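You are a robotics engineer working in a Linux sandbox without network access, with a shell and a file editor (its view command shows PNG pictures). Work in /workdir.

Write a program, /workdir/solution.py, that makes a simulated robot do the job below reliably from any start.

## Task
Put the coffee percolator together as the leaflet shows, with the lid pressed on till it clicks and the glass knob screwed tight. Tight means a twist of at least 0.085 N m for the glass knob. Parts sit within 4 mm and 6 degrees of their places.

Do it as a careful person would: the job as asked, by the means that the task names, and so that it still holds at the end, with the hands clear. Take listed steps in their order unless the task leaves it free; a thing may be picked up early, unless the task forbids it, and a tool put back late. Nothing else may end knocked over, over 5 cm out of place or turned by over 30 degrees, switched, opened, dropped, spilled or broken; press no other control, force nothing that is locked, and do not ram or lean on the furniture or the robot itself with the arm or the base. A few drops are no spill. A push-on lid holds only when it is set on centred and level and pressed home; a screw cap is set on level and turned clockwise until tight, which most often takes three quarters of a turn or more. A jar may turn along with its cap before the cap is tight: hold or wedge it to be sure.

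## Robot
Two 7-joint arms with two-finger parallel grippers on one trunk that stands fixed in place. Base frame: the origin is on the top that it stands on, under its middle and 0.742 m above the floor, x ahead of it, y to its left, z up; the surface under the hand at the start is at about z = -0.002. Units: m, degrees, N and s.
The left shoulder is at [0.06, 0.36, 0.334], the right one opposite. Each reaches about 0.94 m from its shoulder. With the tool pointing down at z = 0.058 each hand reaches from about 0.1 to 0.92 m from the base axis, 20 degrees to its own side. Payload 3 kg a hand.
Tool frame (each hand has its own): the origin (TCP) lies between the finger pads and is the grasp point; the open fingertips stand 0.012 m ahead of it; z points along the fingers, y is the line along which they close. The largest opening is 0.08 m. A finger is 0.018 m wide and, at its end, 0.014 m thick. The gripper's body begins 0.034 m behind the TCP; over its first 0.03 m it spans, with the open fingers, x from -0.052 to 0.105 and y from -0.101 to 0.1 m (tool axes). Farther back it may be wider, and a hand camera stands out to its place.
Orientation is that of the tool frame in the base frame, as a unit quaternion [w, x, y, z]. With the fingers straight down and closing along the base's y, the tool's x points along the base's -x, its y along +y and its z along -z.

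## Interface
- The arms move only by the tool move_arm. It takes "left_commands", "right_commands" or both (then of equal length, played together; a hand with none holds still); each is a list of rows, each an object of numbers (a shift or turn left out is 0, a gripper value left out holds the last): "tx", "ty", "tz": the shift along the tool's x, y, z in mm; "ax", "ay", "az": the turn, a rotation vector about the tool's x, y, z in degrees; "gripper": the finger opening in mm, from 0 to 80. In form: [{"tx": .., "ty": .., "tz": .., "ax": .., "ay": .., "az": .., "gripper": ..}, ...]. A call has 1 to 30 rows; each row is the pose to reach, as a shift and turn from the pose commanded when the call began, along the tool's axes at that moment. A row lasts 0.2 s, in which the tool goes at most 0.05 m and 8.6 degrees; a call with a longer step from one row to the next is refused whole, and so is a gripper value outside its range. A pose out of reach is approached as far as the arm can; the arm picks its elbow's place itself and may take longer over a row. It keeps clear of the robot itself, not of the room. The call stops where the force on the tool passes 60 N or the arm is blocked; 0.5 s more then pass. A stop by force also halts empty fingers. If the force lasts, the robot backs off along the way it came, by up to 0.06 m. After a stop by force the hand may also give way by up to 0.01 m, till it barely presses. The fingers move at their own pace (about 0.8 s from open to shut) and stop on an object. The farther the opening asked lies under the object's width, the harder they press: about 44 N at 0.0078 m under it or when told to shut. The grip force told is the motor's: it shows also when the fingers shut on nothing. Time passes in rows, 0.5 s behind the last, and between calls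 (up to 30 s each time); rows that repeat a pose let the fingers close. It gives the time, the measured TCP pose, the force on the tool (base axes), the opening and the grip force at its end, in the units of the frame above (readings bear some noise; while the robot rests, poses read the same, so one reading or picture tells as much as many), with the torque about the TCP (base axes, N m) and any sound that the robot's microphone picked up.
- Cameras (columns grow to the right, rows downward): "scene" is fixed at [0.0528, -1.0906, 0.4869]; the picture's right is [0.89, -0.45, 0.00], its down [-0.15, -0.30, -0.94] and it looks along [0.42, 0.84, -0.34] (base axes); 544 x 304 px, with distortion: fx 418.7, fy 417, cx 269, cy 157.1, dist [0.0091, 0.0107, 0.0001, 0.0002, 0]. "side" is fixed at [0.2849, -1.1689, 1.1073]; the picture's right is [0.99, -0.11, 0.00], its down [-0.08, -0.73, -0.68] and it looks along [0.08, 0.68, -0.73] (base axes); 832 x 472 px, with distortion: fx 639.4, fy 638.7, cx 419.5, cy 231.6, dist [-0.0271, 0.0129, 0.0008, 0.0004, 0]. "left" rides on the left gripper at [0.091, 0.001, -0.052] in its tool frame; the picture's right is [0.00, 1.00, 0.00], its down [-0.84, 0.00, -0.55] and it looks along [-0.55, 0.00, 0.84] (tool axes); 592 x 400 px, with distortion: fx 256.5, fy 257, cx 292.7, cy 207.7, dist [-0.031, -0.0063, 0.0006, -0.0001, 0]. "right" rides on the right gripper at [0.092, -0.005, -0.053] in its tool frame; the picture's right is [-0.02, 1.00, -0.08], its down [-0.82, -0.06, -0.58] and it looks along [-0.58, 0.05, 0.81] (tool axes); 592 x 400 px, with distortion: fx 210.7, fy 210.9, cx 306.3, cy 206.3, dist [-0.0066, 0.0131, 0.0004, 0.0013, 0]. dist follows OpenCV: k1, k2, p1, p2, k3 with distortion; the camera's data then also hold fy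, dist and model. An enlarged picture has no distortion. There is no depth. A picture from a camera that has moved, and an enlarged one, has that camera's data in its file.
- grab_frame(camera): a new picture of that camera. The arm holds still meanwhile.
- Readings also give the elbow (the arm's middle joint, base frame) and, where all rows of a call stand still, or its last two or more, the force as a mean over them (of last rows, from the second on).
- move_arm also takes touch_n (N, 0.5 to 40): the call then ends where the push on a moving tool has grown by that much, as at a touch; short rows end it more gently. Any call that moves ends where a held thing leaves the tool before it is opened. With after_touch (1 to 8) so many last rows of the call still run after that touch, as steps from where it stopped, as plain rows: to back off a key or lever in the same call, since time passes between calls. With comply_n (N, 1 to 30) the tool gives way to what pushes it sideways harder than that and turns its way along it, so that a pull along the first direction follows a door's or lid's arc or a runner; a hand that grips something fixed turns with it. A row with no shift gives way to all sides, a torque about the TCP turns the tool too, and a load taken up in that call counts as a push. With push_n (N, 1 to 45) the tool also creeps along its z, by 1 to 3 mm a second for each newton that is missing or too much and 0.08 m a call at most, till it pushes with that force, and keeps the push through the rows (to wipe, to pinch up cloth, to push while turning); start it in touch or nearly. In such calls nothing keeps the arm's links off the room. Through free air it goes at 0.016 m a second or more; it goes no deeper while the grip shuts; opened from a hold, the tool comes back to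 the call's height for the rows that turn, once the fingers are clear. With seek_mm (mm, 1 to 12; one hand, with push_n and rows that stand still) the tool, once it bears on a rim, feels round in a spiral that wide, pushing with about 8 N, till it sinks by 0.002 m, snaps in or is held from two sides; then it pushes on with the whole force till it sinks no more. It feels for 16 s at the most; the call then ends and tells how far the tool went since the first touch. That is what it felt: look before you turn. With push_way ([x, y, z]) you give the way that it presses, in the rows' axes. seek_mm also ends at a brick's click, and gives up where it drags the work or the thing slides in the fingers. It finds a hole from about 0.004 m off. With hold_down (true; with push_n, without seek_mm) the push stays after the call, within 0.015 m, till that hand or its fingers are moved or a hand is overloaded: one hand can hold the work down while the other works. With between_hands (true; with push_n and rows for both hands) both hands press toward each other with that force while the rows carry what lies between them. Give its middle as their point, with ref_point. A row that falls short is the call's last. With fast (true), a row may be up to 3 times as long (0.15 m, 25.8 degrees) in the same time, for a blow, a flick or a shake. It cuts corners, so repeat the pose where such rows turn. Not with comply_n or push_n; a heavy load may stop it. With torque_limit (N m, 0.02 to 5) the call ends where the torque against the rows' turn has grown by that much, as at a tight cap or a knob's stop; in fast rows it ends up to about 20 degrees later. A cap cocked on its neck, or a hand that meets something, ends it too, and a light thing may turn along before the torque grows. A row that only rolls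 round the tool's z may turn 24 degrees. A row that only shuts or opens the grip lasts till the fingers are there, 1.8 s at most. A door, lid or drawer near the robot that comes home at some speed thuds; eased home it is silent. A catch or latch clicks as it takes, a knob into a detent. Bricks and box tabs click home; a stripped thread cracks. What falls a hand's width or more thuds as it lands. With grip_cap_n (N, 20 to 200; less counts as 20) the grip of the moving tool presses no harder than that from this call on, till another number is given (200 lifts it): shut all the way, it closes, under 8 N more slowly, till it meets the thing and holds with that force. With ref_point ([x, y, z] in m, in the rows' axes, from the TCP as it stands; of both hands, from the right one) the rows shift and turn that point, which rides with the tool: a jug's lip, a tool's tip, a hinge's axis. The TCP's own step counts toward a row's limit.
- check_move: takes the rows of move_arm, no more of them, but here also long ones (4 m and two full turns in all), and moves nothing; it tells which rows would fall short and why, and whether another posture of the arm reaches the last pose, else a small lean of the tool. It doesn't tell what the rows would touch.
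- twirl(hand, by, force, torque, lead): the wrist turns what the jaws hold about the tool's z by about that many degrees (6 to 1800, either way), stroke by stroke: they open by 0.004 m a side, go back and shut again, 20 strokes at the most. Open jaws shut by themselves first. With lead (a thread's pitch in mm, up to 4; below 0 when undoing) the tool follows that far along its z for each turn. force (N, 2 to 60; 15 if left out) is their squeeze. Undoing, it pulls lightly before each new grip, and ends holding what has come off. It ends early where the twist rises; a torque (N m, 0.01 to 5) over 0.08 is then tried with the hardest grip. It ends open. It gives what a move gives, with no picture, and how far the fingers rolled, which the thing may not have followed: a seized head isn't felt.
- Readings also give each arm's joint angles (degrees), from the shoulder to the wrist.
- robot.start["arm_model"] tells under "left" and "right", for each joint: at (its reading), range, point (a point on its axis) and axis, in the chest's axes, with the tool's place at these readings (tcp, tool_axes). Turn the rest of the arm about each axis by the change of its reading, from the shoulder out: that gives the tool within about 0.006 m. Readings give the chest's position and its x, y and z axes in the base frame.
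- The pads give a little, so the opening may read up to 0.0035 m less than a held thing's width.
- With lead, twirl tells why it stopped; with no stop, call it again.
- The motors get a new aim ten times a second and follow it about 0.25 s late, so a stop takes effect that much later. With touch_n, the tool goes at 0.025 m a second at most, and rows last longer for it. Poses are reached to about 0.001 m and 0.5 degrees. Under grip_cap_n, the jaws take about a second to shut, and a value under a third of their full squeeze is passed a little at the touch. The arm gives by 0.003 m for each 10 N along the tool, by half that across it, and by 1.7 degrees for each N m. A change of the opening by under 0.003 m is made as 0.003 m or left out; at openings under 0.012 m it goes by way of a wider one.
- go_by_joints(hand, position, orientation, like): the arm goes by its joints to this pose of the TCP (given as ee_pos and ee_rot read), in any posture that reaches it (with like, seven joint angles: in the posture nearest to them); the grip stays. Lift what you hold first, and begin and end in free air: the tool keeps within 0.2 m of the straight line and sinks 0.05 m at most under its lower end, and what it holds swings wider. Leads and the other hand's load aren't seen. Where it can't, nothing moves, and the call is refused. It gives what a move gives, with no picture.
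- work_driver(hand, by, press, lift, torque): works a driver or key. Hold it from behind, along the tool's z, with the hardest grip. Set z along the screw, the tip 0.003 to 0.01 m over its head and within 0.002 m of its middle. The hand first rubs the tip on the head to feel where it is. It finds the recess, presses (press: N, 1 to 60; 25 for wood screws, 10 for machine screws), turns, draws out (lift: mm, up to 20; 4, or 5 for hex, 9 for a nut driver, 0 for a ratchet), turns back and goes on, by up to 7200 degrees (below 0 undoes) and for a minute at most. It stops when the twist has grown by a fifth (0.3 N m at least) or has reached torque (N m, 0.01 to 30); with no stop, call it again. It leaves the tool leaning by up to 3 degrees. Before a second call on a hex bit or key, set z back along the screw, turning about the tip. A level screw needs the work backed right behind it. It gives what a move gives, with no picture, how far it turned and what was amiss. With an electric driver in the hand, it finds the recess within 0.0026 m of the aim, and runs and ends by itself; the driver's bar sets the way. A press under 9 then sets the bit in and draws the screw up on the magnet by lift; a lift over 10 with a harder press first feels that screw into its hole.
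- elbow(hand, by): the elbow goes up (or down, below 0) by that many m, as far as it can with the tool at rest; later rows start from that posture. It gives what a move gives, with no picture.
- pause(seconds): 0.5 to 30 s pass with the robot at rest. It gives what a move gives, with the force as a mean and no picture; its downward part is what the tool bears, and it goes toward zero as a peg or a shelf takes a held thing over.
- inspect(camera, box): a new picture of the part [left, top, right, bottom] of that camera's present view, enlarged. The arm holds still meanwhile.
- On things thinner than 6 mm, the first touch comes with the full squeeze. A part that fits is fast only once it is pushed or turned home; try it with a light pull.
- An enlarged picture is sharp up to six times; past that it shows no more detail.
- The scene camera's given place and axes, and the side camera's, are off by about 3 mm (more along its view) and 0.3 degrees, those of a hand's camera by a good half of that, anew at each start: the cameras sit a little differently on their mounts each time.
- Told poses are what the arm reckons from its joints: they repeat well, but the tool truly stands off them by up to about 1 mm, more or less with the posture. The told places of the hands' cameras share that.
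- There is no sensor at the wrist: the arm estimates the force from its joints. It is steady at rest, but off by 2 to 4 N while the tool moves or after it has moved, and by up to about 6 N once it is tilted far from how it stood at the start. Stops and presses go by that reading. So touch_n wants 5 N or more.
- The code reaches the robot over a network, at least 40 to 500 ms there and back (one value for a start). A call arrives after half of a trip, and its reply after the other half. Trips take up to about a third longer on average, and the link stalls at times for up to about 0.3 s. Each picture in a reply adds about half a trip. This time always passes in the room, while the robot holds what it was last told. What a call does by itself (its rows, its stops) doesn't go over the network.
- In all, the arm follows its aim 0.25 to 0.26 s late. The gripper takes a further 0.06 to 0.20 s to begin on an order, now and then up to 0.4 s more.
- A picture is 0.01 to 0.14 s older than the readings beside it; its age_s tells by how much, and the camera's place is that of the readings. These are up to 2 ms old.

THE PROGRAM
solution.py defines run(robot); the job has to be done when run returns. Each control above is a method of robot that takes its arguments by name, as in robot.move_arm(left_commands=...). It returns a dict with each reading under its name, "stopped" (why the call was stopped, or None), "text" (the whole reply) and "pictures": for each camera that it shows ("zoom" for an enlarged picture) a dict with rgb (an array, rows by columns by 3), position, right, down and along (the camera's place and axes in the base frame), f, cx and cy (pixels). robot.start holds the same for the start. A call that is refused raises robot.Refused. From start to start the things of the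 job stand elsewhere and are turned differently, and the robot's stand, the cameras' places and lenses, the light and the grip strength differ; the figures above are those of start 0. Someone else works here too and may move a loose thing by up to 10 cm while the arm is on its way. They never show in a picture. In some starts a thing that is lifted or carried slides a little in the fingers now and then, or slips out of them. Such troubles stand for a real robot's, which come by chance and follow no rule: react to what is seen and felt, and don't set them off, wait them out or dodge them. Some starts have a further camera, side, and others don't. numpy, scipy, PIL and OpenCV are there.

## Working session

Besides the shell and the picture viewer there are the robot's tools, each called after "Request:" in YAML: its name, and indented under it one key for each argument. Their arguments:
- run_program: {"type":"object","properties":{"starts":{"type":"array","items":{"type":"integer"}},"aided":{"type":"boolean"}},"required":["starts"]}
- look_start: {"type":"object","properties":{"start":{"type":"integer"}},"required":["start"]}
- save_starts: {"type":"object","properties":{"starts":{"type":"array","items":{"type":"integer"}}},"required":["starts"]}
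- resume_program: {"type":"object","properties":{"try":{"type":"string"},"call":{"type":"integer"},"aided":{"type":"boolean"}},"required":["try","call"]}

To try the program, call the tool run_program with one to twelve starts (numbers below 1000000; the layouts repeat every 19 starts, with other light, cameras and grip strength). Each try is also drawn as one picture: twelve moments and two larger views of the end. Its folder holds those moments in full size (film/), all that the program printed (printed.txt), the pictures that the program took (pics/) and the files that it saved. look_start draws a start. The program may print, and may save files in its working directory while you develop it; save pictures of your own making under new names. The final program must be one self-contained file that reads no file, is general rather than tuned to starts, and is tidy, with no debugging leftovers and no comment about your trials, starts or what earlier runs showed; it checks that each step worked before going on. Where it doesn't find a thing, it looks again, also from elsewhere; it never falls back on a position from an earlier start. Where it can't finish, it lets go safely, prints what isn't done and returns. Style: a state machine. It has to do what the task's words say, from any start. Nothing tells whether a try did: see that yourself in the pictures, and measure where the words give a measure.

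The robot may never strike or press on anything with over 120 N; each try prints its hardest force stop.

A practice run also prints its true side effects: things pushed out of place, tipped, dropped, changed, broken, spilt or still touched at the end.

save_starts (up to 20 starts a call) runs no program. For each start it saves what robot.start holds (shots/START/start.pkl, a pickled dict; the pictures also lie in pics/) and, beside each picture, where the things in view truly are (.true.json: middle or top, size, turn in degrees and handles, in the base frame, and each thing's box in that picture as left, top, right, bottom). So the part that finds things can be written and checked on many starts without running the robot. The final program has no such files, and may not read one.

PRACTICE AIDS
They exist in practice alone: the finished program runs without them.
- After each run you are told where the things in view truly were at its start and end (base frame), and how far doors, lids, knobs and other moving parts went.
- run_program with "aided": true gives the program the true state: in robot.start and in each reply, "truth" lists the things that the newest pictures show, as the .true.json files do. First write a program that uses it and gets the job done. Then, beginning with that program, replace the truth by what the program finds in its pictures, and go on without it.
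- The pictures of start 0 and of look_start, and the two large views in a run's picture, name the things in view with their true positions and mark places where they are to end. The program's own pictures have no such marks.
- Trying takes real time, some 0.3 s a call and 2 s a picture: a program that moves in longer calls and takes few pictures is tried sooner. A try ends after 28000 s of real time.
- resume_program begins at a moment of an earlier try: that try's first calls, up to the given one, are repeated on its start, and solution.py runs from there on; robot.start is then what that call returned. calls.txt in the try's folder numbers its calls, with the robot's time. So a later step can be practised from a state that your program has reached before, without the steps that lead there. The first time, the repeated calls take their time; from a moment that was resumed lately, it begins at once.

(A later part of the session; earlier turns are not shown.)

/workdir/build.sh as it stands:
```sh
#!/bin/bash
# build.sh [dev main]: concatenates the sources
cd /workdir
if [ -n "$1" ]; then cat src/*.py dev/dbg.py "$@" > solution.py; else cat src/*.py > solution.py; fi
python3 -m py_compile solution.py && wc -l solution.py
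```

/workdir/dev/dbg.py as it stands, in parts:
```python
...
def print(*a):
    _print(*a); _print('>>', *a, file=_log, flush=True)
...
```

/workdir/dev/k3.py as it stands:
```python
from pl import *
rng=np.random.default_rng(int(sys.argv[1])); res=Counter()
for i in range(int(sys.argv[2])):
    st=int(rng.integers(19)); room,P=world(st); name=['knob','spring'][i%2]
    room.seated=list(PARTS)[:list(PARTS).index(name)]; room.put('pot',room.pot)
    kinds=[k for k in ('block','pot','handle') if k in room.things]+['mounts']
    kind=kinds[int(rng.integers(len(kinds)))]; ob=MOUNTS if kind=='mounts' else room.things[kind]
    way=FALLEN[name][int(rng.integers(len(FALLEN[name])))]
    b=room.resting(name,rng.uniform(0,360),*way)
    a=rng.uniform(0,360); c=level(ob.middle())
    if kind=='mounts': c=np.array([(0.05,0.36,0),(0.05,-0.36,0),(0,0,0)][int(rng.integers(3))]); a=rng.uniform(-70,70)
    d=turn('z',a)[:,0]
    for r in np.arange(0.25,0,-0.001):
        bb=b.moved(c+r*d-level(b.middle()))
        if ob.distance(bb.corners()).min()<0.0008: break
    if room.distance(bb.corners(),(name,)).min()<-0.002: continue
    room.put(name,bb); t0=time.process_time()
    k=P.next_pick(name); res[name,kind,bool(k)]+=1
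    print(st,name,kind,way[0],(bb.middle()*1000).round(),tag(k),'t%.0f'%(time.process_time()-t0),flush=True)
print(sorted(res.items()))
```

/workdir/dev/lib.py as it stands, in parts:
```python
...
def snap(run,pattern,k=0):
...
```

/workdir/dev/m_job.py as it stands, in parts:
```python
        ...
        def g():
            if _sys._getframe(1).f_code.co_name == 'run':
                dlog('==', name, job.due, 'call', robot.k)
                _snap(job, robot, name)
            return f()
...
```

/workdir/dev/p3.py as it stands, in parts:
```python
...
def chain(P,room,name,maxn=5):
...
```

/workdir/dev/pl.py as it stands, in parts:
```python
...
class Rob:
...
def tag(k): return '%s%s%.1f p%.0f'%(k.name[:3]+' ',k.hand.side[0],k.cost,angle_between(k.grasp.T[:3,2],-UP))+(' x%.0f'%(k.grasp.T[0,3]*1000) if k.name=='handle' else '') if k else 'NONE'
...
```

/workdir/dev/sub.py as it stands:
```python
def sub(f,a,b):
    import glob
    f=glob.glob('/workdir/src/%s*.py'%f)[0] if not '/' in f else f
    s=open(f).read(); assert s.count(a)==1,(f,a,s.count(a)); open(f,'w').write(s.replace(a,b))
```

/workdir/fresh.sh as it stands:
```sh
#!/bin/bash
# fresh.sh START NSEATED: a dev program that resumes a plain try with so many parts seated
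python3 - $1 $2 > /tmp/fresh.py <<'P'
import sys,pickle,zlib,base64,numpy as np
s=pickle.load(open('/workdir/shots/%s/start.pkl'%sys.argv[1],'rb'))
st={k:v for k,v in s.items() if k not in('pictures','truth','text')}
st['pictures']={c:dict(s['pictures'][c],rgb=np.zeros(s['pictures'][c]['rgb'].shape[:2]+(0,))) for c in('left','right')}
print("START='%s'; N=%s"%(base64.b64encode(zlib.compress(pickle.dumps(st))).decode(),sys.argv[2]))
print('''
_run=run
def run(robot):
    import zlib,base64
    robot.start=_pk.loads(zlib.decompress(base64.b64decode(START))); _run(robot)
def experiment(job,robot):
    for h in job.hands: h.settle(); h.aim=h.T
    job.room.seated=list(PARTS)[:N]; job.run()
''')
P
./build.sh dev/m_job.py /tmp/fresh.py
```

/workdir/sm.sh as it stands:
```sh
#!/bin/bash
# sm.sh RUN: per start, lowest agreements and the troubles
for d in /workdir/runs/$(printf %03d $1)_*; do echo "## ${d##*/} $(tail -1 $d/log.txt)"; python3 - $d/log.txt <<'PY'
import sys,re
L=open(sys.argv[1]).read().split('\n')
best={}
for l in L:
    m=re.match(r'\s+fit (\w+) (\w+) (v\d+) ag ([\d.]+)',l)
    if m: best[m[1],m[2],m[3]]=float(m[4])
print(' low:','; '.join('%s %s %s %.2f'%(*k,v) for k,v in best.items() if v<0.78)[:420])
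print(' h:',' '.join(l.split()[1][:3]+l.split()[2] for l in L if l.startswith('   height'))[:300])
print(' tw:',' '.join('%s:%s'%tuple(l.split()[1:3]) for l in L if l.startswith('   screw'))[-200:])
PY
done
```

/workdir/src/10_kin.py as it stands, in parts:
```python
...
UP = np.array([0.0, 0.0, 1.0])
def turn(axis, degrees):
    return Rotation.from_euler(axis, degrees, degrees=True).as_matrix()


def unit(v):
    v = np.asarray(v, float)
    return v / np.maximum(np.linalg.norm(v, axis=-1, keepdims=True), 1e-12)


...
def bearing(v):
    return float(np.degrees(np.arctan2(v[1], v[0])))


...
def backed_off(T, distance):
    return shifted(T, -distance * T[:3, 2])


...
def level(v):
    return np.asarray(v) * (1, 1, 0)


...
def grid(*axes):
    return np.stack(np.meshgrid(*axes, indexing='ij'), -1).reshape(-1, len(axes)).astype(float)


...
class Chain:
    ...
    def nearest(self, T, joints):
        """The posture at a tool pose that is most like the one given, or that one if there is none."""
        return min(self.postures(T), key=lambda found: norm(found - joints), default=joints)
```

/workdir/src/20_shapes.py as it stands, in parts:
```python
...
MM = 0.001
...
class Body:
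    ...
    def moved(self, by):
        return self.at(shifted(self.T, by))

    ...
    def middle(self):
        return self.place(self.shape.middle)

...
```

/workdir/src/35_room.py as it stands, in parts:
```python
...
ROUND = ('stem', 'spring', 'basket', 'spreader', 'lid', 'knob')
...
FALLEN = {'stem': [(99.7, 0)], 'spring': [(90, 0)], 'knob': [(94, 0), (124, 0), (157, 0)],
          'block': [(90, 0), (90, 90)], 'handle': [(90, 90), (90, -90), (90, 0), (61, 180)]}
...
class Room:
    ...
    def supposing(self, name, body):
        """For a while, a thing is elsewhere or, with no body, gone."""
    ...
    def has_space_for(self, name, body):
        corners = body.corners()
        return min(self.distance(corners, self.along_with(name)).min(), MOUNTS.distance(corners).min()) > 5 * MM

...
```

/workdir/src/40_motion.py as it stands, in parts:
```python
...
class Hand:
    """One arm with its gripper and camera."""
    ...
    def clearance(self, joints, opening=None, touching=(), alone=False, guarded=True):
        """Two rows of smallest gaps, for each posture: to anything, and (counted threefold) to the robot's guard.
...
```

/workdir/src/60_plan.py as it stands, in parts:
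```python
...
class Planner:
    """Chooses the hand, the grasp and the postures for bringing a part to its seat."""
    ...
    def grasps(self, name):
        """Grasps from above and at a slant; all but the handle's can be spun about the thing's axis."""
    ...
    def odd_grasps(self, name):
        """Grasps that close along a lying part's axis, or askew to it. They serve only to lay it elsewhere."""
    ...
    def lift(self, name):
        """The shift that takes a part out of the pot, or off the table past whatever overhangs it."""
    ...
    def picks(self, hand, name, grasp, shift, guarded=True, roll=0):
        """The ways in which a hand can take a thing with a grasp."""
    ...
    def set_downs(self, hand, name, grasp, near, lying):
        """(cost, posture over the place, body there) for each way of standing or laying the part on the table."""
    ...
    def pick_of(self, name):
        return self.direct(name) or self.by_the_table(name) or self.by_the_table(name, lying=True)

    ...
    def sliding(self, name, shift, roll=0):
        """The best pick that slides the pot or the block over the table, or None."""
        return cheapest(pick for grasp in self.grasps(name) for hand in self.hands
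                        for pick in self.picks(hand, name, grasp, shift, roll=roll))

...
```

```bash
cd /workdir; grep -v " check " runs/052_start218/log.txt | grep -E "search|fit|==|>>|locate" | head -40 | cut -c1-170; grep -c " check " runs/052_start218/log.txt; grep " check " runs/052_start218/log.txt | awk '{print $3,$4}' | sort | uniq -c; cd dev; cat > k10.py <<'E'
from pl import *
for k in (0,1):
    room=snap('52_218','approach_knob',k); r=Rob(218); L,R=Hand(r,'left',room),Hand(r,'right',room); L.other=R; R.other=L; P=Planner(room,[L,R])
    Hand.may_reach=lambda s,T: False
    print({n:(b.middle()*1000).round() for n,b in room.things.items() if n not in room.seated})
    body=room.things['block']; middle=room.things['knob'].middle()
    for far, angle in grid((0.025,0.04), (0, -45, 45,75)):
        shift = far * turn('z', angle) @ unit(level(body.middle() - middle))
        sp=room.has_space_for('block', body.moved(shift)); s=P.sliding('block',shift)
        with room.supposing('block',body.moved(shift)): print(far,angle,sp,tag(s),tag(P.pick_of('knob')),flush=True)
    with room.supposing('block',None): print(tag(P.pick_of('knob')))
E
timeout 550 python3 k10.py
```

```text
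== begin knob call 2
== survey knob call 4
   search pot v2..18 24 score 0.51 (array([368., -66.,  59.]), 'tilt 0 yaw 106') cpu 7
   fit gauge closed v19 ag 0.99 at [367.6 -66.   -5.5] d [-0.1  0.  -0.5] tilt 0.0 yaw 111.1 s 0.920
   fit gauge closed v20 ag 1.00 at [367.7 -66.6  -6.3] d [-0.2 -0.2 -1.3] tilt 0.0 yaw 111.1 s 0.920
   fit gauge closed v19 ag 0.99 at [367.6 -65.9  -7.6] d [ 0.1  0.2 -0. ] tilt 0.0 yaw 111.1 s 0.923
   fit gauge closed v20 ag 1.00 at [367.7 -66.6  -7.6] d [ 0.  0. -0.] tilt 0.0 yaw 111.1 s 0.923
   fit gauge closed v19 ag 1.00 at [367.6 -65.9  -7.6] d [0.1 0.2 0. ] tilt 0.0 yaw 111.1 s 0.923
   fit gauge closed v20 ag 1.00 at [367.7 -66.6  -7.6] d [0. 0. 0.] tilt 0.0 yaw 111.1 s 0.923
   search knob v2..18 1 score 0.47 (array([ 222., -352.,    6.]), 'tilt 0 yaw -0') cpu 3
   search knob v2..18 108 score 0.69 (array([ 221., -349.,    9.]), 'tilt 124 yaw -114') cpu 22
   search block v2..18 12 score 0.62 (array([ 241., -397.,    8.]), 'tilt 0 yaw 101') cpu 2
   search handle v2..18 24 score 0.62 (array([217., -84.,  39.]), 'tilt 0 yaw -164') cpu 10
== approach knob call 39
>> knob: there is no way to take it
== recover knob call 424
== examine knob call 426
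   fit see_pot closed v21 ag 1.00 at [367.9 -66.3  -7.6] d [-0.2  0.1 -0. ] tilt 0.0 yaw 111.1 s 0.923
   search knob v22..23 109 score 0.72 (array([ 221., -349.,    9.]), 'tilt 124 yaw -115') cpu 6
   search knob v24..25 109 score 0.66 (array([ 221., -349.,    9.]), 'tilt 124 yaw -113') cpu 6
   fit measure side_knob v25 ag 0.99 at [ 225.5 -338.7   17.1] d [-0.   0.   0.3] tilt 0.3 yaw 67.6 s 0.929
   fit measure side_knob v24 ag 1.00 at [ 225.4 -338.7   17.1] d [-0.1 -0.   0. ] tilt 0.0 yaw 67.6 s 0.929
   fit measure side_knob v25 ag 1.00 at [ 225.6 -338.7   17.1] d [ 0.1 -0.   0. ] tilt 0.0 yaw 67.6 s 0.929
   locate knob (array([ 221., -349.,   10.]), 124) true ([0.221, -0.35, 0.009], -87.0, 125)
== approach knob call 442
>> knob: there is no way to take it
== recover knob call 885
== examine knob call 887
   fit see_pot closed v26 ag 1.00 at [367.9 -66.2  -7.6] d [0. 0. 0.] tilt 0.0 yaw 111.0 s 0.923
   search knob v27..28 109 score 0.73 (array([ 221., -349.,    9.]), 'tilt 124 yaw -115') cpu 6
   search knob v29..30 109 score 0.68 (array([ 221., -349.,    9.]), 'tilt 124 yaw -113') cpu 6
   fit measure side_knob v30 ag 0.96 at [ 225.4 -339.    17. ] d [0.1 0.1 0.2] tilt 0.1 yaw 67.4 s 0.928
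   fit measure side_knob v29 ag 1.00 at [ 225.2 -338.8   17. ] d [-0.1  0.2 -0. ] tilt 0.0 yaw 67.4 s 0.928
   fit measure side_knob v30 ag 1.00 at [ 225.5 -339.1   17. ] d [ 0.1 -0.1 -0. ] tilt 0.0 yaw 67.4 s 0.928
   locate knob (array([ 221., -349.,    9.]), 124) true ([0.221, -0.35, 0.009], -87.0, 125)
== approach knob call 903
>> knob: there is no way to take it
== recover knob call 1341
== survey knob call 1343
   search pot v31..46 24 score 0.59 (array([367., -66.,  57.]), 'tilt 0 yaw 107') cpu 6
6703
   2631 left False
    570 left True
   3035 right False
    467 right True
{'leaflet': array([ 671., -333.,   96.]), 'pot': array([368., -67.,  57.]), 'knob': array([ 221., -349.,    9.]), 'block': array([ 241., -397.,    8.]), 'handle': array([217., -84.,  39.])}
0.025 0.0 True blo r6.3 p30 NONE
0.025 -45.0 True blo r6.4 p30 NONE
0.025 45.0 True blo r6.4 p30 NONE
0.025 75.0 True blo r6.3 p30 NONE
0.04 0.0 True blo r6.3 p30 NONE
0.04 -45.0 True blo r6.5 p30 NONE
0.04 45.0 True blo r6.2 p30 NONE
0.04 75.0 True blo r6.5 p30 NONE
kno r16.2 p101
{'leaflet': array([ 671., -333.,   96.]), 'pot': array([368., -66.,  57.]), 'knob': array([ 221., -349.,   10.]), 'block': array([ 241., -397.,    8.]), 'handle': array([217., -84.,  39.])}
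0.025 0.0 True blo r6.3 p30 NONE
0.025 -45.0 True blo r6.4 p30 NONE
0.025 45.0 True blo r6.4 p30 NONE
0.025 75.0 True blo r6.3 p30 NONE
0.04 0.0 True blo r6.3 p30 NONE
0.04 -45.0 True blo r6.5 p30 NONE
0.04 45.0 True blo r6.2 p30 NONE
0.04 75.0 True blo r6.5 p30 NONE
kno r16.2 p101
```

```bash
cd /workdir; awk '/== approach knob call 39/,/== recover/' runs/052_start218/log.txt | grep " check " | awk '{printf "%s%s", substr($3,1,1), ($4=="True"?"+":" ")}'; echo; cd dev; cat > k11.py <<'E'
from pl import *
room=snap('52_218','approach_knob',0); r=Rob(218); L,R=Hand(r,'left',room),Hand(r,'right',room); L.other=R; R.other=L; P=Planner(room,[L,R])
body=room.things['block']; kn=room.things['knob']; middle=kn.middle()
for far,angle in ((0,0),(0.025,0),(0.04,0),(0.04,45)):
    shift = far * turn('z', angle) @ unit(level(body.middle() - middle))
    with room.supposing('block',body.moved(shift)):
        t0=time.process_time()
        deep=P.grasps('knob')+P.odd_grasps('knob'); gs=deep+[g._replace(cost=g.cost+3,T=backed_off(g.T,8*MM)) for g in deep]
        ps=sorted([p for g in gs for h in P.hands for p in P.picks(h,'knob',g,P.lift('knob'),False)],key=lambda p:p.cost)
        print(far,angle,len(ps),'t',time.process_time()-t0)
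        for p in ps[:14]:
            T=kn.T@p.grasp.T; t0=time.process_time()
            print('  ',tag(p),'z',T[:3,2].round(2),'y',T[:3,1].round(2),(p.hand.clearance(p.hand.chain.nearest(T,p.joints),0.048,('knob',),True).ravel()*1000).round(),any(P.set_downs(p.hand,'knob',p.grasp,middle,True)),'%.1f'%(time.process_time()-t0))
E
timeout 550 python3 k11.py
```

```text
l l l l r r r r l l l r l r l r r l r r r r l l l l r+l r l+r r l l r l r r r+l l l+r l l l+r l r l+r+r r+l l r r+r r l r r r r r r l r r r r l r l r r l r r r r l l l l r r l r r r r l l l l l l+r r r l r l l r r l l r r l+l l+l r r+l r r r l r r r r r r l r r l r l r r l r r r r l l r l r l r r l r l r l r r l l r+l r l+l r l r r r+r r r r r r r r l l l r r r l l r r r l r r r r l l+l+l l l l r l+l+r l r+l l l+l r l+r l+r+r l l+r+l l r l l+l+r r r+r+r r l r+l r r l r l r+r l l+r l+l r l r+l l l r r l l r r r l r r r r l+l+l l l l l+r+l+l+r r+l r l l r+r r r l+l l+l l l+r l l+l+r r+r+r l l r r r r l r r l r+r+l l+r+l+l l r r l r r r r r l+l l l l r l r l l r r r r+l+r l l l r l r r r r+l r r+l l l+l l+l r r l r r r+r l r r r r r+r l r r r r r l r r r r 
0 0 8 t 2.9912060929999997
   kno l15.6 p150 z [-0.16 -0.41 -0.9 ] y [ 0.95  0.19 -0.25] [  6. -95.] False 0.3
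   kno l16.0 p150 z [-0.16 -0.41 -0.9 ] y [-0.95 -0.19  0.25] [  6. -95.] False 0.3
   kno l18.4 p150 z [-0.16 -0.41 -0.9 ] y [ 0.95  0.19 -0.25] [  8. -89.] False 0.2
   kno l18.8 p150 z [-0.16 -0.41 -0.9 ] y [-0.95 -0.19  0.25] [  8. -89.] False 0.3
   kno r19.5 p150 z [-0.16 -0.41 -0.9 ] y [ 0.95  0.19 -0.25] [  6. -95.] False 0.4
   kno r20.8 p150 z [-0.16 -0.41 -0.9 ] y [-0.95 -0.19  0.25] [  6. -95.] False 0.4
   kno r22.4 p150 z [-0.16 -0.41 -0.9 ] y [ 0.95  0.19 -0.25] [  8. -89.] False 0.4
   kno r23.7 p150 z [-0.16 -0.41 -0.9 ] y [-0.95 -0.19  0.25] [  8. -89.] False 0.4
0.025 0 59 t 3.1513140339999994
   kno l14.5 p141 z [ 0.02 -0.34 -0.94] y [ 0.82  0.55 -0.18] [  6. -97.] False 0.3
   kno l14.8 p141 z [ 0.02 -0.34 -0.94] y [-0.82 -0.55  0.18] [  6. -97.] False 0.3
   kno l15.0 p154 z [-0.2  -0.46 -0.87] y [-0.92  0.4   0.  ] [ 12. -47.] False 0.3
   kno l15.5 p150 z [-0.16 -0.41 -0.9 ] y [ 0.95  0.19 -0.25] [  6. -95.] False 0.3
   kno r15.8 p124 z [-0.27  0.09 -0.96] y [-0.56 -0.82  0.08] [ 5. 47.] False 0.4
   kno l15.9 p150 z [-0.51 -0.34 -0.79] y [-0.78  0.56  0.27] [ 5. 42.] False 0.3
   kno l16.0 p150 z [-0.16 -0.41 -0.9 ] y [-0.95 -0.19  0.25] [  6. -95.] False 0.3
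   kno r16.1 p124 z [-0.27  0.09 -0.96] y [ 0.56  0.82 -0.08] [  5. -13.] False 0.4
   kno r16.4 p109 z [-0.04  0.29 -0.96] y [0.83 0.55 0.13] [ 12. -74.] False 0.4
   kno r17.1 p124 z [-0.27  0.09 -0.96] y [ 0.82  0.55 -0.18] [ 15. -22.] False 0.4
   kno l17.5 p141 z [ 0.02 -0.34 -0.94] y [ 0.82  0.55 -0.18] [  5. -98.] False 0.3
   kno l17.7 p154 z [-0.2  -0.46 -0.87] y [-0.92  0.4   0.  ] [ 16. -32.] False 0.3
   kno r17.7 p141 z [ 0.02 -0.34 -0.94] y [ 0.82  0.55 -0.18] [  6. -97.] False 0.4
   kno l17.9 p141 z [ 0.02 -0.34 -0.94] y [-0.82 -0.55  0.18] [  5. -98.] False 0.3
0.04 0 92 t 3.123795555000001
   kno l13.4 p141 z [-0.47 -0.18 -0.87] y [-0.36  0.93  0.  ] [  5. -21.] False 0.3
   kno l14.2 p150 z [-0.36 -0.35 -0.87] y [-0.69  0.72  0.  ] [13. 15.] False 0.3
   kno l14.4 p141 z [-0.26 -0.22 -0.94] y [ 0.15 -0.97  0.18] [13. 53.] False 0.2
   kno l14.5 p141 z [ 0.02 -0.34 -0.94] y [ 0.82  0.55 -0.18] [  6. -97.] False 0.3
   kno l14.6 p141 z [-0.26 -0.22 -0.94] y [-0.15  0.97 -0.18] [  7. -94.] False 0.3
   kno l14.8 p141 z [ 0.02 -0.34 -0.94] y [-0.82 -0.55  0.18] [  6. -97.] False 0.3
   kno l14.9 p154 z [-0.2  -0.46 -0.87] y [-0.92  0.4   0.  ] [ 13. -47.] False 0.3
   kno l15.0 p150 z [-0.51 -0.34 -0.79] y [-0.78  0.56  0.27] [19. 42.] False 0.3
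   kno r15.1 p119 z [-0.18  0.16 -0.97] y [0.57 0.82 0.03] [ 13. -39.] False 0.4
   kno l15.2 p150 z [-0.2  -0.39 -0.9 ] y [ 0.51 -0.82  0.25] [17. 57.] False 0.3
   kno r15.4 p124 z [-0.27  0.09 -0.96] y [ 0.56  0.82 -0.08] [ 16. -13.] False 0.4
   kno l15.5 p150 z [-0.16 -0.41 -0.9 ] y [ 0.95  0.19 -0.25] [  6. -95.] False 0.3
   kno l15.6 p150 z [-0.2  -0.39 -0.9 ] y [-0.51  0.82 -0.25] [ 13. -75.] False 0.3
   kno r15.7 p124 z [-0.27  0.09 -0.96] y [-0.56 -0.82  0.08] [ 6. 47.] False 0.4
0.04 45 60 t 3.1281142089999996
   kno l14.5 p141 z [ 0.02 -0.34 -0.94] y [ 0.82  0.55 -0.18] [  6. -97.] False 0.2
   kno r14.5 p124 z [-0.27  0.09 -0.96] y [0.22 0.98 0.03] [ 10. -84.] False 0.1
   kno l14.6 p141 z [-0.26 -0.22 -0.94] y [-0.15  0.97 -0.18] [  7. -94.] False 0.3
   kno l14.7 p141 z [-0.26 -0.22 -0.94] y [ 0.15 -0.97  0.18] [ 8. 53.] False 0.2
   kno l14.8 p141 z [ 0.02 -0.34 -0.94] y [-0.82 -0.55  0.18] [  6. -97.] False 0.2
   kno l15.1 p154 z [-0.2  -0.46 -0.87] y [-0.92  0.4   0.  ] [ 10. -47.] False 0.3
   kno r15.3 p119 z [-0.18  0.16 -0.97] y [0.57 0.82 0.03] [ 10. -39.] False 0.4
   kno l15.5 p150 z [-0.16 -0.41 -0.9 ] y [ 0.95  0.19 -0.25] [  6. -95.] False 0.3
   kno r15.8 p124 z [-0.27  0.09 -0.96] y [ 0.56  0.82 -0.08] [ 10. -13.] False 0.4
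   kno l16.0 p150 z [-0.16 -0.41 -0.9 ] y [-0.95 -0.19  0.25] [  6. -95.] False 0.3
   kno l16.2 p130 z [-0.26 -0.02 -0.97] y [ 0.23  0.97 -0.08] [ 11. -80.] False 0.1
   kno r16.4 p109 z [-0.04  0.29 -0.96] y [0.83 0.55 0.13] [ 12. -74.] False 0.4
   kno r17.1 p130 z [-0.26 -0.02 -0.97] y [ 0.23  0.97 -0.08] [ 11. -80.] False 0.1
   kno r17.1 p124 z [-0.27  0.09 -0.96] y [ 0.82  0.55 -0.18] [ 15. -22.] False 0.4
```

```bash
cd /workdir; for f in runs/04[0-9]_*/log.txt; do awk -v f=$f '/ check /{n++; next} {if(n>8) printf "%s:%d ", substr(f,6,12), n; n=0}' $f; done; echo; grep -n "ODD_HOLDS\|def slide\|def see_block" src/*.py; cd dev; cat > e.py <<'E'
from sub import sub
sub('60', """        ways = FALLEN.get(name, ()) if lying else [(0, 0)]
        if lying and name in ROUND:
            ways = [(tilt, spin - bearing(grasp.T[:3, 1])) for tilt, _ in ways[:1] for spin in (-90, 90)]
""", """        ways = FALLEN.get(name, ()) if lying else [(0, 0)]
        if lying and name in ROUND:            # as flat as it can lie with the hand level and over it
            ups = {(tilt, spin): UP @ turn('YZ', (tilt, spin)) @ grasp.T[:3, :3]
                   for tilt, _ in ways for spin in range(0, 360, 3)}
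            ways = [min(ups, key=lambda way: way[0] / 100 + 3 * abs(ups[way][1]) + ups[way][2])] if ups else []
""")
sub('60', "ways = [(8 + 3 * abs(np.cos", "ways = [(22 + 3 * abs(np.cos")
sub('60', "for pick in sorted(picks, key=lambda pick: pick.cost)\n", "for pick in sorted(picks, key=lambda pick: pick.cost)[:60]\n")
E
python3 e.py; python3 k11.py | cut -c1-110 | awk '{print}' | head -32; timeout 300 python3 k10.py | head -10
```

```text
040_start4/l:18 040_start44/:140 040_start44/:140 040_start44/:140 040_start44/:140 040_start44/:140 040_start44/:140 040_start44/:140 040_start44/:140 040_start44/:140 040_start44/:140 040_start44/:140 040_start44/:140 040_start44/:140 049_start80/:49 
src/50_eyes.py:97:    def see_block(self, hand):
src/60_plan.py:6:ODD_HOLDS = {'spring': (0, 9, 17), 'knob': (0, 16.5, 35), 'handle': (-23.3, 94, 14)}       # x, z and width in mm
src/60_plan.py:67:        if name not in ODD_HOLDS or not body.lies():
src/60_plan.py:69:        x, z, width = np.array(ODD_HOLDS[name]) * self.room.size * MM
src/70_job.py:204:    def slide(self):
0 0 8 t 2.9087572329999998
   kno l29.6 p150 z [-0.16 -0.41 -0.9 ] y [ 0.95  0.19 -0.25] [  6. -95.] False 0.3
   kno l30.0 p150 z [-0.16 -0.41 -0.9 ] y [-0.95 -0.19  0.25] [  6. -95.] True 0.1
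   kno l32.4 p150 z [-0.16 -0.41 -0.9 ] y [ 0.95  0.19 -0.25] [  8. -89.] False 0.3
   kno l32.8 p150 z [-0.16 -0.41 -0.9 ] y [-0.95 -0.19  0.25] [  8. -89.] True 0.2
   kno r33.5 p150 z [-0.16 -0.41 -0.9 ] y [ 0.95  0.19 -0.25] [  6. -95.] False 0.4
   kno r34.8 p150 z [-0.16 -0.41 -0.9 ] y [-0.95 -0.19  0.25] [  6. -95.] True 0.1
   kno r36.4 p150 z [-0.16 -0.41 -0.9 ] y [ 0.95  0.19 -0.25] [  8. -89.] False 0.4
   kno r37.7 p150 z [-0.16 -0.41 -0.9 ] y [-0.95 -0.19  0.25] [  8. -89.] True 0.1
0.025 0 59 t 3.0069234180000004
   kno l19.3 p130 z [-0.04 -0.1  -0.99] y [ 0.92 -0.4  -0.  ] [  6. -94.] False 0.3
   kno l20.5 p130 z [-0.23 -0.03 -0.97] y [ 0.94 -0.25 -0.21] [  9. -72.] False 0.3
   kno l22.3 p130 z [-0.04 -0.1  -0.99] y [ 0.92 -0.4  -0.  ] [  9. -83.] False 0.3
   kno r23.0 p130 z [-0.04 -0.1  -0.99] y [ 0.92 -0.4  -0.  ] [  6. -94.] False 0.4
   kno l23.9 p130 z [-0.42  0.01 -0.91] y [ 0.91 -0.09 -0.41] [ 14. -31.] False 0.3
   kno r24.1 p130 z [-0.04 -0.1  -0.99] y [-0.92  0.4   0.  ] [  6. -94.] True 0.1
   kno r24.1 p130 z [-0.23 -0.03 -0.97] y [ 0.94 -0.25 -0.21] [  9. -72.] False 0.4
   kno l24.2 p130 z [-0.42  0.01 -0.91] y [-0.91  0.09  0.41] [ 14. -31.] True 0.2
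   kno r24.2 p130 z [-0.23 -0.03 -0.97] y [-0.94  0.25  0.21] [  9. -72.] True 0.1
   kno l26.0 p130 z [-0.23 -0.03 -0.97] y [ 0.94 -0.25 -0.21] [  9. -66.] False 0.3
   kno r26.6 p130 z [-0.04 -0.1  -0.99] y [ 0.92 -0.4  -0.  ] [  9. -83.] False 0.4
   kno r27.1 p130 z [-0.23 -0.03 -0.97] y [ 0.94 -0.25 -0.21] [  9. -66.] False 0.4
   kno r27.2 p130 z [-0.23 -0.03 -0.97] y [-0.94  0.25  0.21] [  9. -66.] True 0.1
   kno l28.5 p141 z [ 0.02 -0.34 -0.94] y [ 0.82  0.55 -0.18] [  6. -97.] False 0.3
0.04 0 92 t 3.1858902439999994
   kno l19.2 p130 z [-0.04 -0.1  -0.99] y [ 0.92 -0.4  -0.  ] [  7. -94.] False 0.3
   kno l20.5 p130 z [-0.23 -0.03 -0.97] y [ 0.94 -0.25 -0.21] [ 14. -72.] False 0.3
   kno l22.3 p130 z [-0.04 -0.1  -0.99] y [ 0.92 -0.4  -0.  ] [ 10. -83.] False 0.3
   kno r22.9 p130 z [-0.04 -0.1  -0.99] y [ 0.92 -0.4  -0.  ] [  7. -94.] False 0.4
   kno r23.3 p110 z [-0.13  0.3  -0.94] y [-0.94  0.25  0.21] [  6. -97.] True 0.1
   kno r23.4 p110 z [-0.13  0.3  -0.94] y [ 0.94 -0.25 -0.21] [  6. -97.] True 0.1
   kno l23.5 p130 z [-0.42  0.01 -0.91] y [ 0.91 -0.09 -0.41] [ 20. -31.] False 0.3
{'leaflet': array([ 671., -333.,   96.]), 'pot': array([368., -67.,  57.]), 'knob': array([ 221., -349.,    9.]), 'block': array([ 241., -397.,    8.]), 'handle': array([217., -84.,  39.])}
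0.025 0.0 True blo r6.3 p30 kno r29.8 p124
0.025 -45.0 True blo r6.4 p30 kno l30.8 p150
0.025 45.0 True blo r6.4 p30 NONE
0.025 75.0 True blo r6.3 p30 kno r28.2 p124
0.04 0.0 True blo r6.3 p30 kno r29.7 p124
0.04 -45.0 True blo r6.5 p30 kno l28.8 p141
0.04 45.0 True blo r6.2 p30 NONE
0.04 75.0 True blo r6.5 p30 kno r30.1 p124
kno r26.1 p119Traceback (most recent call last):
  File "/workdir/dev/k10.py", line 10, in <module>
    with room.supposing('block',body.moved(shift)): print(far,angle,sp,tag(s),tag(P.pick_of('knob')),flush=True)
                                                    ~~~~~^^^^^^^^^^^^^^^^^^^^^^^^^^^^^^^^^^^^^^^^^^^^^^^^^^^^^^^
BrokenPipeError: [Errno 32] Broken pipe
Exception ignored on flushing sys.stdout:
BrokenPipeError: [Errno 32] Broken pipe
```

```bash
cd /workdir; sed -i 's/pick.cost)\[:60\]/pick.cost)[:100]/' src/60_plan.py; sed -i 's/job.room.seated=list(PARTS)\[:N\]; job.run()/job.room.seated=list(PARTS)[:N]; globals()["TRIES"]=8; job.run()/' fresh.sh; ./build.sh; python3 dev/lint.py; ./fresh.sh 218 5
```

```text
2210 solution.py
unused: []
undefined top y
undefined top x
long: []
2363 solution.py
```

Request:
resume_program:
  try: "050_start218"
  call: 279
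  aided: true

```text
start 218: the program ran to its end; ended at 1317 s after 505 calls; force stops 0; side effects: none; picture: runs/053_start218/film.png
truly, at the start (base frame, m): percolator pot middle [0.373, -0.079, 0.057], turned 111.0 degrees; pump stem middle [0.523, -0.036, 0.06], turned -157.0 degrees; brass spring middle [0.239, 0.121, 0.001], turned 104.0 degrees; coffee basket middle [0.13, 0.21, 0.016], turned -122.0 degrees; spreader plate middle [0.313, 0.055, -0.001], turned -79.0 degrees; pot handle middle [0.231, -0.079, 0.039], turned -163.0 degrees; pot lid middle [0.404, -0.281, 0.008], turned 96.0 degrees; glass knob middle [0.092, -0.21, 0.008], turned -4.0 degrees; leaflet middle [0.607, -0.322, 0.124], turned -100.0 degrees
truly, at the end (base frame, m): percolator pot middle [0.372, -0.078, 0.057], turned 93.0 degrees; spreader plate middle [0.372, -0.064, 0.118], turned -125.0 degrees; pot handle middle [0.368, 0.01, 0.065], turned 93.0 degrees; pot lid middle [0.371, -0.063, 0.131], turned 90.0 degrees; glass knob middle [0.371, -0.063, 0.154], turned -110.0 degrees
handle: it slipped out of the fingers
The percolator is put together.
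```

```bash
cd /workdir; grep -E "^==|>>|locate|block|see_held|fit take" runs/053_start218/log.txt | cut -c1-150 | head -70; ./sm.sh 53
```

```text
== begin knob call 2
== survey knob call 4
   search block v2..18 12 score 0.63 (array([ 241., -396.,    8.]), 'tilt 0 yaw 101') cpu 2
== approach knob call 39
== slide knob call 70
   fit see_block block v21 ag 1.00 at [ 240.6 -396.7   -7.6] d [-0.1 -0.3 -0. ] tilt 0.0 yaw 101.4 s 0.920
== examine knob call 77
   locate knob (array([ 221., -349.,    9.]), 124) true ([0.221, -0.35, 0.009], -87.0, 125)
== approach knob call 92
== take knob call 135
   fit take side_knob v27 ag 0.99 at [ 224.2 -339.5   17. ] d [-0.3 -0.4  0.3] tilt 3.0 yaw 67.0 s 0.931
   fit take side_knob v28 ag 0.90 at [ 224.  -340.3   17.6] d [-0.2 -0.8  0.6] tilt 5.5 yaw 65.9 s 0.934
   fit take side_knob v28 ag 0.99 at [ 224.  -338.8   15.1] d [0.3 0.2 1.1] tilt 1.3 yaw 66.8 s 0.941
== carry knob call 142
== set_down knob call 142
   fit see_held side_knob v29 ag 0.90 at [ 353.9 -288.8   87.2] d [-1.2  1.4  0. ] tilt 1.0 yaw 25.7 s 0.935
== examine knob call 150
   locate knob (array([ 350., -301.,    9.]), 124) true ([0.349, -0.301, 0.009], -140.0, 125)
== approach knob call 168
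== take knob call 171
   fit take side_knob v35 ag 0.99 at [ 354.  -290.8   16.9] d [-0.2 -0.4  0.5] tilt 4.5 yaw 64.3 s 0.935
   fit take side_knob v36 ag 0.99 at [ 354.1 -291.3   18.4] d [ 0.1 -0.5  1.6] tilt 0.4 yaw 64.1 s 0.923
   fit take side_knob v36 ag 0.99 at [ 354.1 -291.2   18.1] d [ 0.5 -1.2  4.1] tilt 0.5 yaw 64.2 s 0.925
== carry knob call 178
   fit see_held side_knob v37 ag 0.89 at [461.  -99.4 185. ] d [-0.7  1.1 -0.1] tilt 0.4 yaw -148.9 s 0.920
== insert knob call 191
== screw knob call 196
== examine knob call 198
   locate knob (array([368., -68., 157.]), 0) true ([0.368, -0.066, 0.161], 45.0, 0)
== approach knob call 213
== take knob call 216
   fit take knob v45 ag 0.95 at [367.9 -65.  144.3] d [-0.1 -0.4  0.5] tilt 0.0 yaw 110.3 s 0.935
   fit take knob v46 ag 0.95 at [368.2 -66.  145.7] d [ 0.4 -1.   1.4] tilt 0.0 yaw 110.4 s 0.929
   fit take knob v46 ag 0.95 at [368.3 -66.2 145.9] d [-0.1  0.6 -0.8] tilt 0.0 yaw 110.4 s 0.928
   fit take knob v46 ag 0.97 at [368.1 -65.7 145.4] d [ 0.8 -2.4  3.5] tilt 0.0 yaw 110.4 s 0.929
== screw knob call 222
== verify knob call 328
== accept knob call 337
== approach handle call 337
== take handle call 344
   fit take handle v50 ag 0.89 at [217.2 -83.8  -7.8] d [ 0.5 -0.1 -0.3] tilt 0.0 yaw -163.2 s 0.922
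   fit take handle v51 ag 0.93 at [216.8 -84.   -7.4] d [-0.3 -0.1  0.4] tilt 0.0 yaw -163.4 s 0.921
   fit take handle v51 ag 0.93 at [216.7 -84.   -6.6] d [ 1.2  0.3 -1.3] tilt 0.0 yaw -163.4 s 0.920
   fit take handle v51 ag 0.94 at [217.  -83.9  -7.8] d [-1.8 -0.5  2.5] tilt 0.0 yaw -163.4 s 0.924
>> handle: it slipped out of the fingers
== recover handle call 351
== examine handle call 353
   locate handle (array([157., -82.,   2.]), 90) true ([0.149, -0.069, 0.002], -59.0, 90)
== approach handle call 370
== take handle call 399
   fit take handle v57 ag 0.84 at [196.1 -57.8   1.8] d [-0.4 -0.2 -0.6] tilt 0.2 yaw -59.2 s 0.922
   fit take handle v58 ag 0.89 at [195.8 -58.    0.9] d [-0.3 -0.2 -0.9] tilt 0.0 yaw -59.2 s 0.928
== carry handle call 406
== set_down handle call 406
   fit see_held handle v59 ag 0.92 at [297.   50.6  72.4] d [ 0.3 -0.1  0.6] tilt 0.3 yaw -89.8 s 0.930
== examine handle call 416
   locate handle (array([251.,  50.,   3.]), 90) true ([0.251, 0.065, 0.002], -90.0, 90)
== approach handle call 435
== take handle call 442
   fit take handle v65 ag 0.93 at [296.8  51.2   1.8] d [ 1.5  0.1 -0.8] tilt 0.3 yaw -89.7 s 0.920
   fit take handle v66 ag 0.96 at [298.8  51.1   1.3] d [ 2.  -0.2 -0.5] tilt 0.4 yaw -89.7 s 0.929
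   fit take handle v66 ag 0.96 at [299.   51.    1.2] d [-0.4  0.1  1.1] tilt 0.4 yaw -89.7 s 0.929
== carry handle call 449
== set_down handle call 449
   fit see_held handle v67 ag 0.93 at [250.3  49.3  62.4] d [-0.3  0.4 -0.2] tilt 0.1 yaw -30.4 s 0.926
== examine handle call 458
   locate handle (array([250.,  49.,  40.]), 0) true ([0.238, 0.057, 0.039], -29.0, 0)
== approach handle call 474
== take handle call 480
   fit take handle v73 ag 0.79 at [250.3  49.3  -6.7] d [ 0.2 -0.2 -0. ] tilt 0.0 yaw -29.2 s 0.923
## 053_start218 seated 7 cpu 200
 low: 
 h: kno165.7 han26.3
 tw: 140:-0.01 280:0.0 420:-0.05 560:-0.05 590:0.02 620:-0.03 649:-0.04 680:-0.03 709:-0.04 740:-0.01 770:-0.07 800:0.02 830:0.05 868:0.29 875:0.3
```

View /workdir/runs/053_start218/film.png

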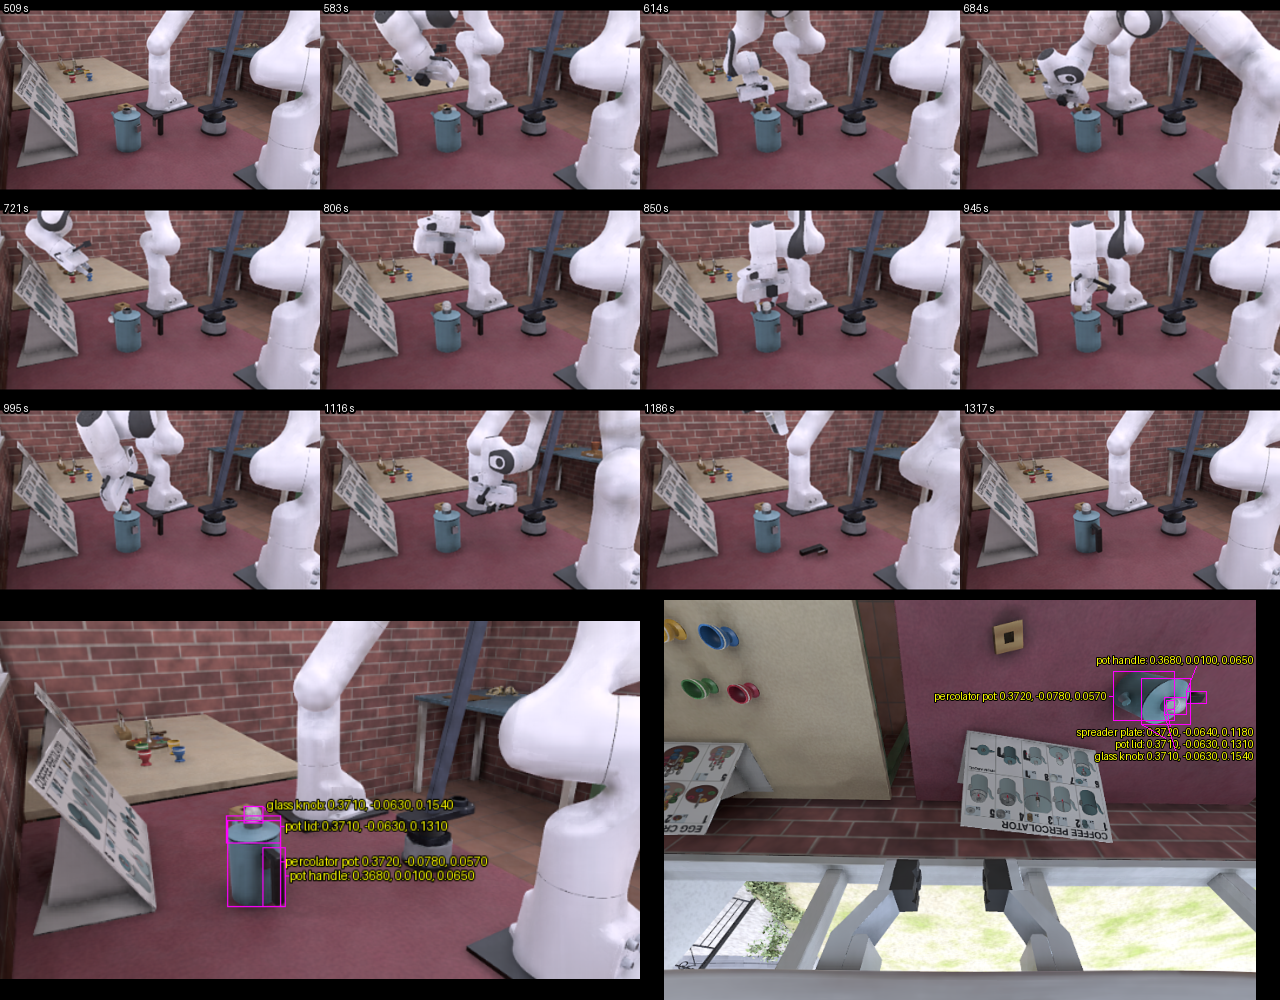

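```bash
cd /workdir/dev; sed -e "s/\['knob','spring'\]\[i%2\]/['stem','spring','knob'][i%3]/" k3.py > k12.py; (timeout 500 python3 k12.py 3 30 > /tmp/k5a.txt &  timeout 500 python3 k12.py 4 30 > /tmp/k5b.txt; wait); cat /tmp/k5?.txt; cd ..; ./build.sh; python3 dev/lint.py; cp solution.py final_v2.py; md5sum solution.py
```

```text
15 stem pot 99.7 [ 248. -141.    7.] ste l15.3 p90 t9
16 spring handle 90 [ 316. -141.    2.] han l1.3 p0 x-21 t13
11 knob pot 94 [ 325. -196.   11.] NONE t84
3 stem pot 99.7 [159. -29.  12.] ste r15.7 p75 t13
7 spring handle 90 [ 492. -346.    5.] han r1.5 p15 x-21 t4
11 knob mounts 94 [ 28. -76.  11.] NONE t9
5 stem block 99.7 [ 375. -358.    5.] ste r11.3 p60 t8
18 spring pot 90 [325. -55.   6.] pot l0.4 p0 t21
16 knob block 157 [ 386. -518.   13.] kno r25.6 p157 t3
9 stem pot 99.7 [ 316. -148.    6.] ste l19.5 p110 t7
9 spring mounts 90 [169. 440.  -2.] spr l9.1 p45 t5
5 knob pot 157 [397. -96.   9.] pot l0.4 p0 t57
16 stem handle 99.7 [ 333. -149.   10.] han l1.3 p0 x-21 t19
17 spring pot 90 [475.  -8.   1.] pot r0.4 p0 t21
7 knob block 124 [ 380. -481.   16.] kno r26.5 p124 t3
16 stem pot 99.7 [415.  16.  10.] ste l20.7 p110 t10
2 spring handle 90 [ 390. -265.   -3.] han l1.3 p0 x-22 t14
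16 knob pot 124 [460.  -9.  13.] pot l0.3 p0 t16
15 stem pot 99.7 [ 218. -171.    7.] ste l15.4 p75 t8
6 spring handle 90 [ 131. -448.    1.] han r5.1 p60 x-21 t4
4 knob mounts 124 [178. 394.   9.] kno r12.7 p75 t9
9 stem mounts 99.7 [ 96. -32.   6.] ste l15.1 p90 t11
1 spring pot 90 [302. 273.  -3.] pot r0.6 p0 t18
1 knob handle 157 [353. 112.   8.] han r0.9 p0 x-21 t20
7 stem pot 99.7 [ 391. -161.   12.] ste r14.6 p60 t4
17 spring handle 90 [197.   7.   1.] han l0.9 p0 x-21 t6
17 knob handle 157 [198.  33.  12.] han l0.9 p0 x-21 t19
0 stem block 99.7 [ 300. -559.   12.] ste r9.5 p60 t4
11 spring block 90 [ 316. -458.    0.] spr r28.6 p90 t1
9 knob block 124 [ 193. -390.    9.] kno l30.5 p101 t6
[(('knob', 'block', True), 3), (('knob', 'handle', True), 2), (('knob', 'mounts', False), 1), (('knob', 'mounts', True), 1), (('knob', 'pot', False), 1), (('knob', 'pot', True), 2), (('spring', 'block', True), 1), (('spring', 'handle', True), 5), (('spring', 'mounts', True), 1), (('spring', 'pot', True), 3), (('stem', 'block', True), 2), (('stem', 'handle', True), 1), (('stem', 'mounts', True), 1), (('stem', 'pot', True), 6)]
13 stem mounts 99.7 [121.  32.  12.] ste r16.0 p90 t9
1 spring pot 90 [316. 269.  -3.] pot r0.6 p0 t9
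7 knob handle 157 [ 497. -357.   16.] han r1.5 p15 x-21 t15
1 stem handle 99.7 [362.  82.   4.] han r0.9 p0 x-21 t27
18 spring mounts 90 [ 156. -466.    6.] spr r19.7 p130 t2
17 knob pot 124 [494.  10.  12.] pot r0.3 p0 t15
3 stem handle 99.7 [518. -97.  12.] han l0.6 p0 x-22 t24
9 spring pot 90 [422. -80.  -2.] pot l0.4 p0 t10
16 knob pot 94 [ 396. -124.   12.] pot l0.3 p0 t88
4 stem mounts 99.7 [1. 2. 6.] NONE t17
0 spring pot 90 [219. -93.   4.] pot l0.5 p0 t32
6 knob block 157 [ 269. -440.   12.] kno r31.0 p157 t4
13 stem handle 99.7 [ 157. -272.   12.] ste l16.8 p60 t6
8 spring mounts 90 [170. 325.  -3.] spr r7.8 p45 t6
10 knob mounts 94 [162. 471.  16.] kno l27.4 p83 t4
18 stem pot 99.7 [307.  40.  13.] ste r9.4 p60 t8
2 spring mounts 90 [120. 465.  -3.] spr l28.2 p90 t2
18 knob pot 124 [ 406. -129.   17.] pot l0.3 p0 t25
2 spring mounts 90 [168. 396.  -3.] spr l28.0 p90 t3
14 knob handle 94 [ 262. -438.   15.] kno r21.0 p130 t2
18 stem mounts 99.7 [ 224. -296.   13.] ste r19.5 p90 t7
1 spring handle 90 [351. 102.  -3.] han r0.9 p0 x-21 t12
7 knob handle 124 [ 453. -360.   16.] kno r21.5 p110 t6
0 stem block 99.7 [ 354. -464.   12.] blo r3.7 p30 t10
10 spring handle 90 [ 316. -199.    5.] han l5.1 p15 x-16 t9
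14 knob mounts 157 [ 112. -248.   16.] kno l25.9 p143 t9
10 stem handle 99.7 [ 355. -138.   13.] pot l0.4 p0 t23
9 spring handle 90 [ 218. -102.   -2.] han l0.8 p0 x-20 t8
0 knob handle 124 [ 517. -323.   15.] han r1.3 p15 x-20 t9
[(('knob', 'block', True), 1), (('knob', 'handle', True), 4), (('knob', 'mounts', True), 2), (('knob', 'pot', True), 3), (('spring', 'handle', True), 3), (('spring', 'mounts', True), 4), (('spring', 'pot', True), 3), (('stem', 'block', True), 1), (('stem', 'handle', True), 4), (('stem', 'mounts', False), 1), (('stem', 'mounts', True), 2), (('stem', 'pot', True), 1)]
2210 solution.py
unused: []
undefined top y
undefined top x
long: []
655d099c722de003bb9f6f8a1928f248  solution.py
```

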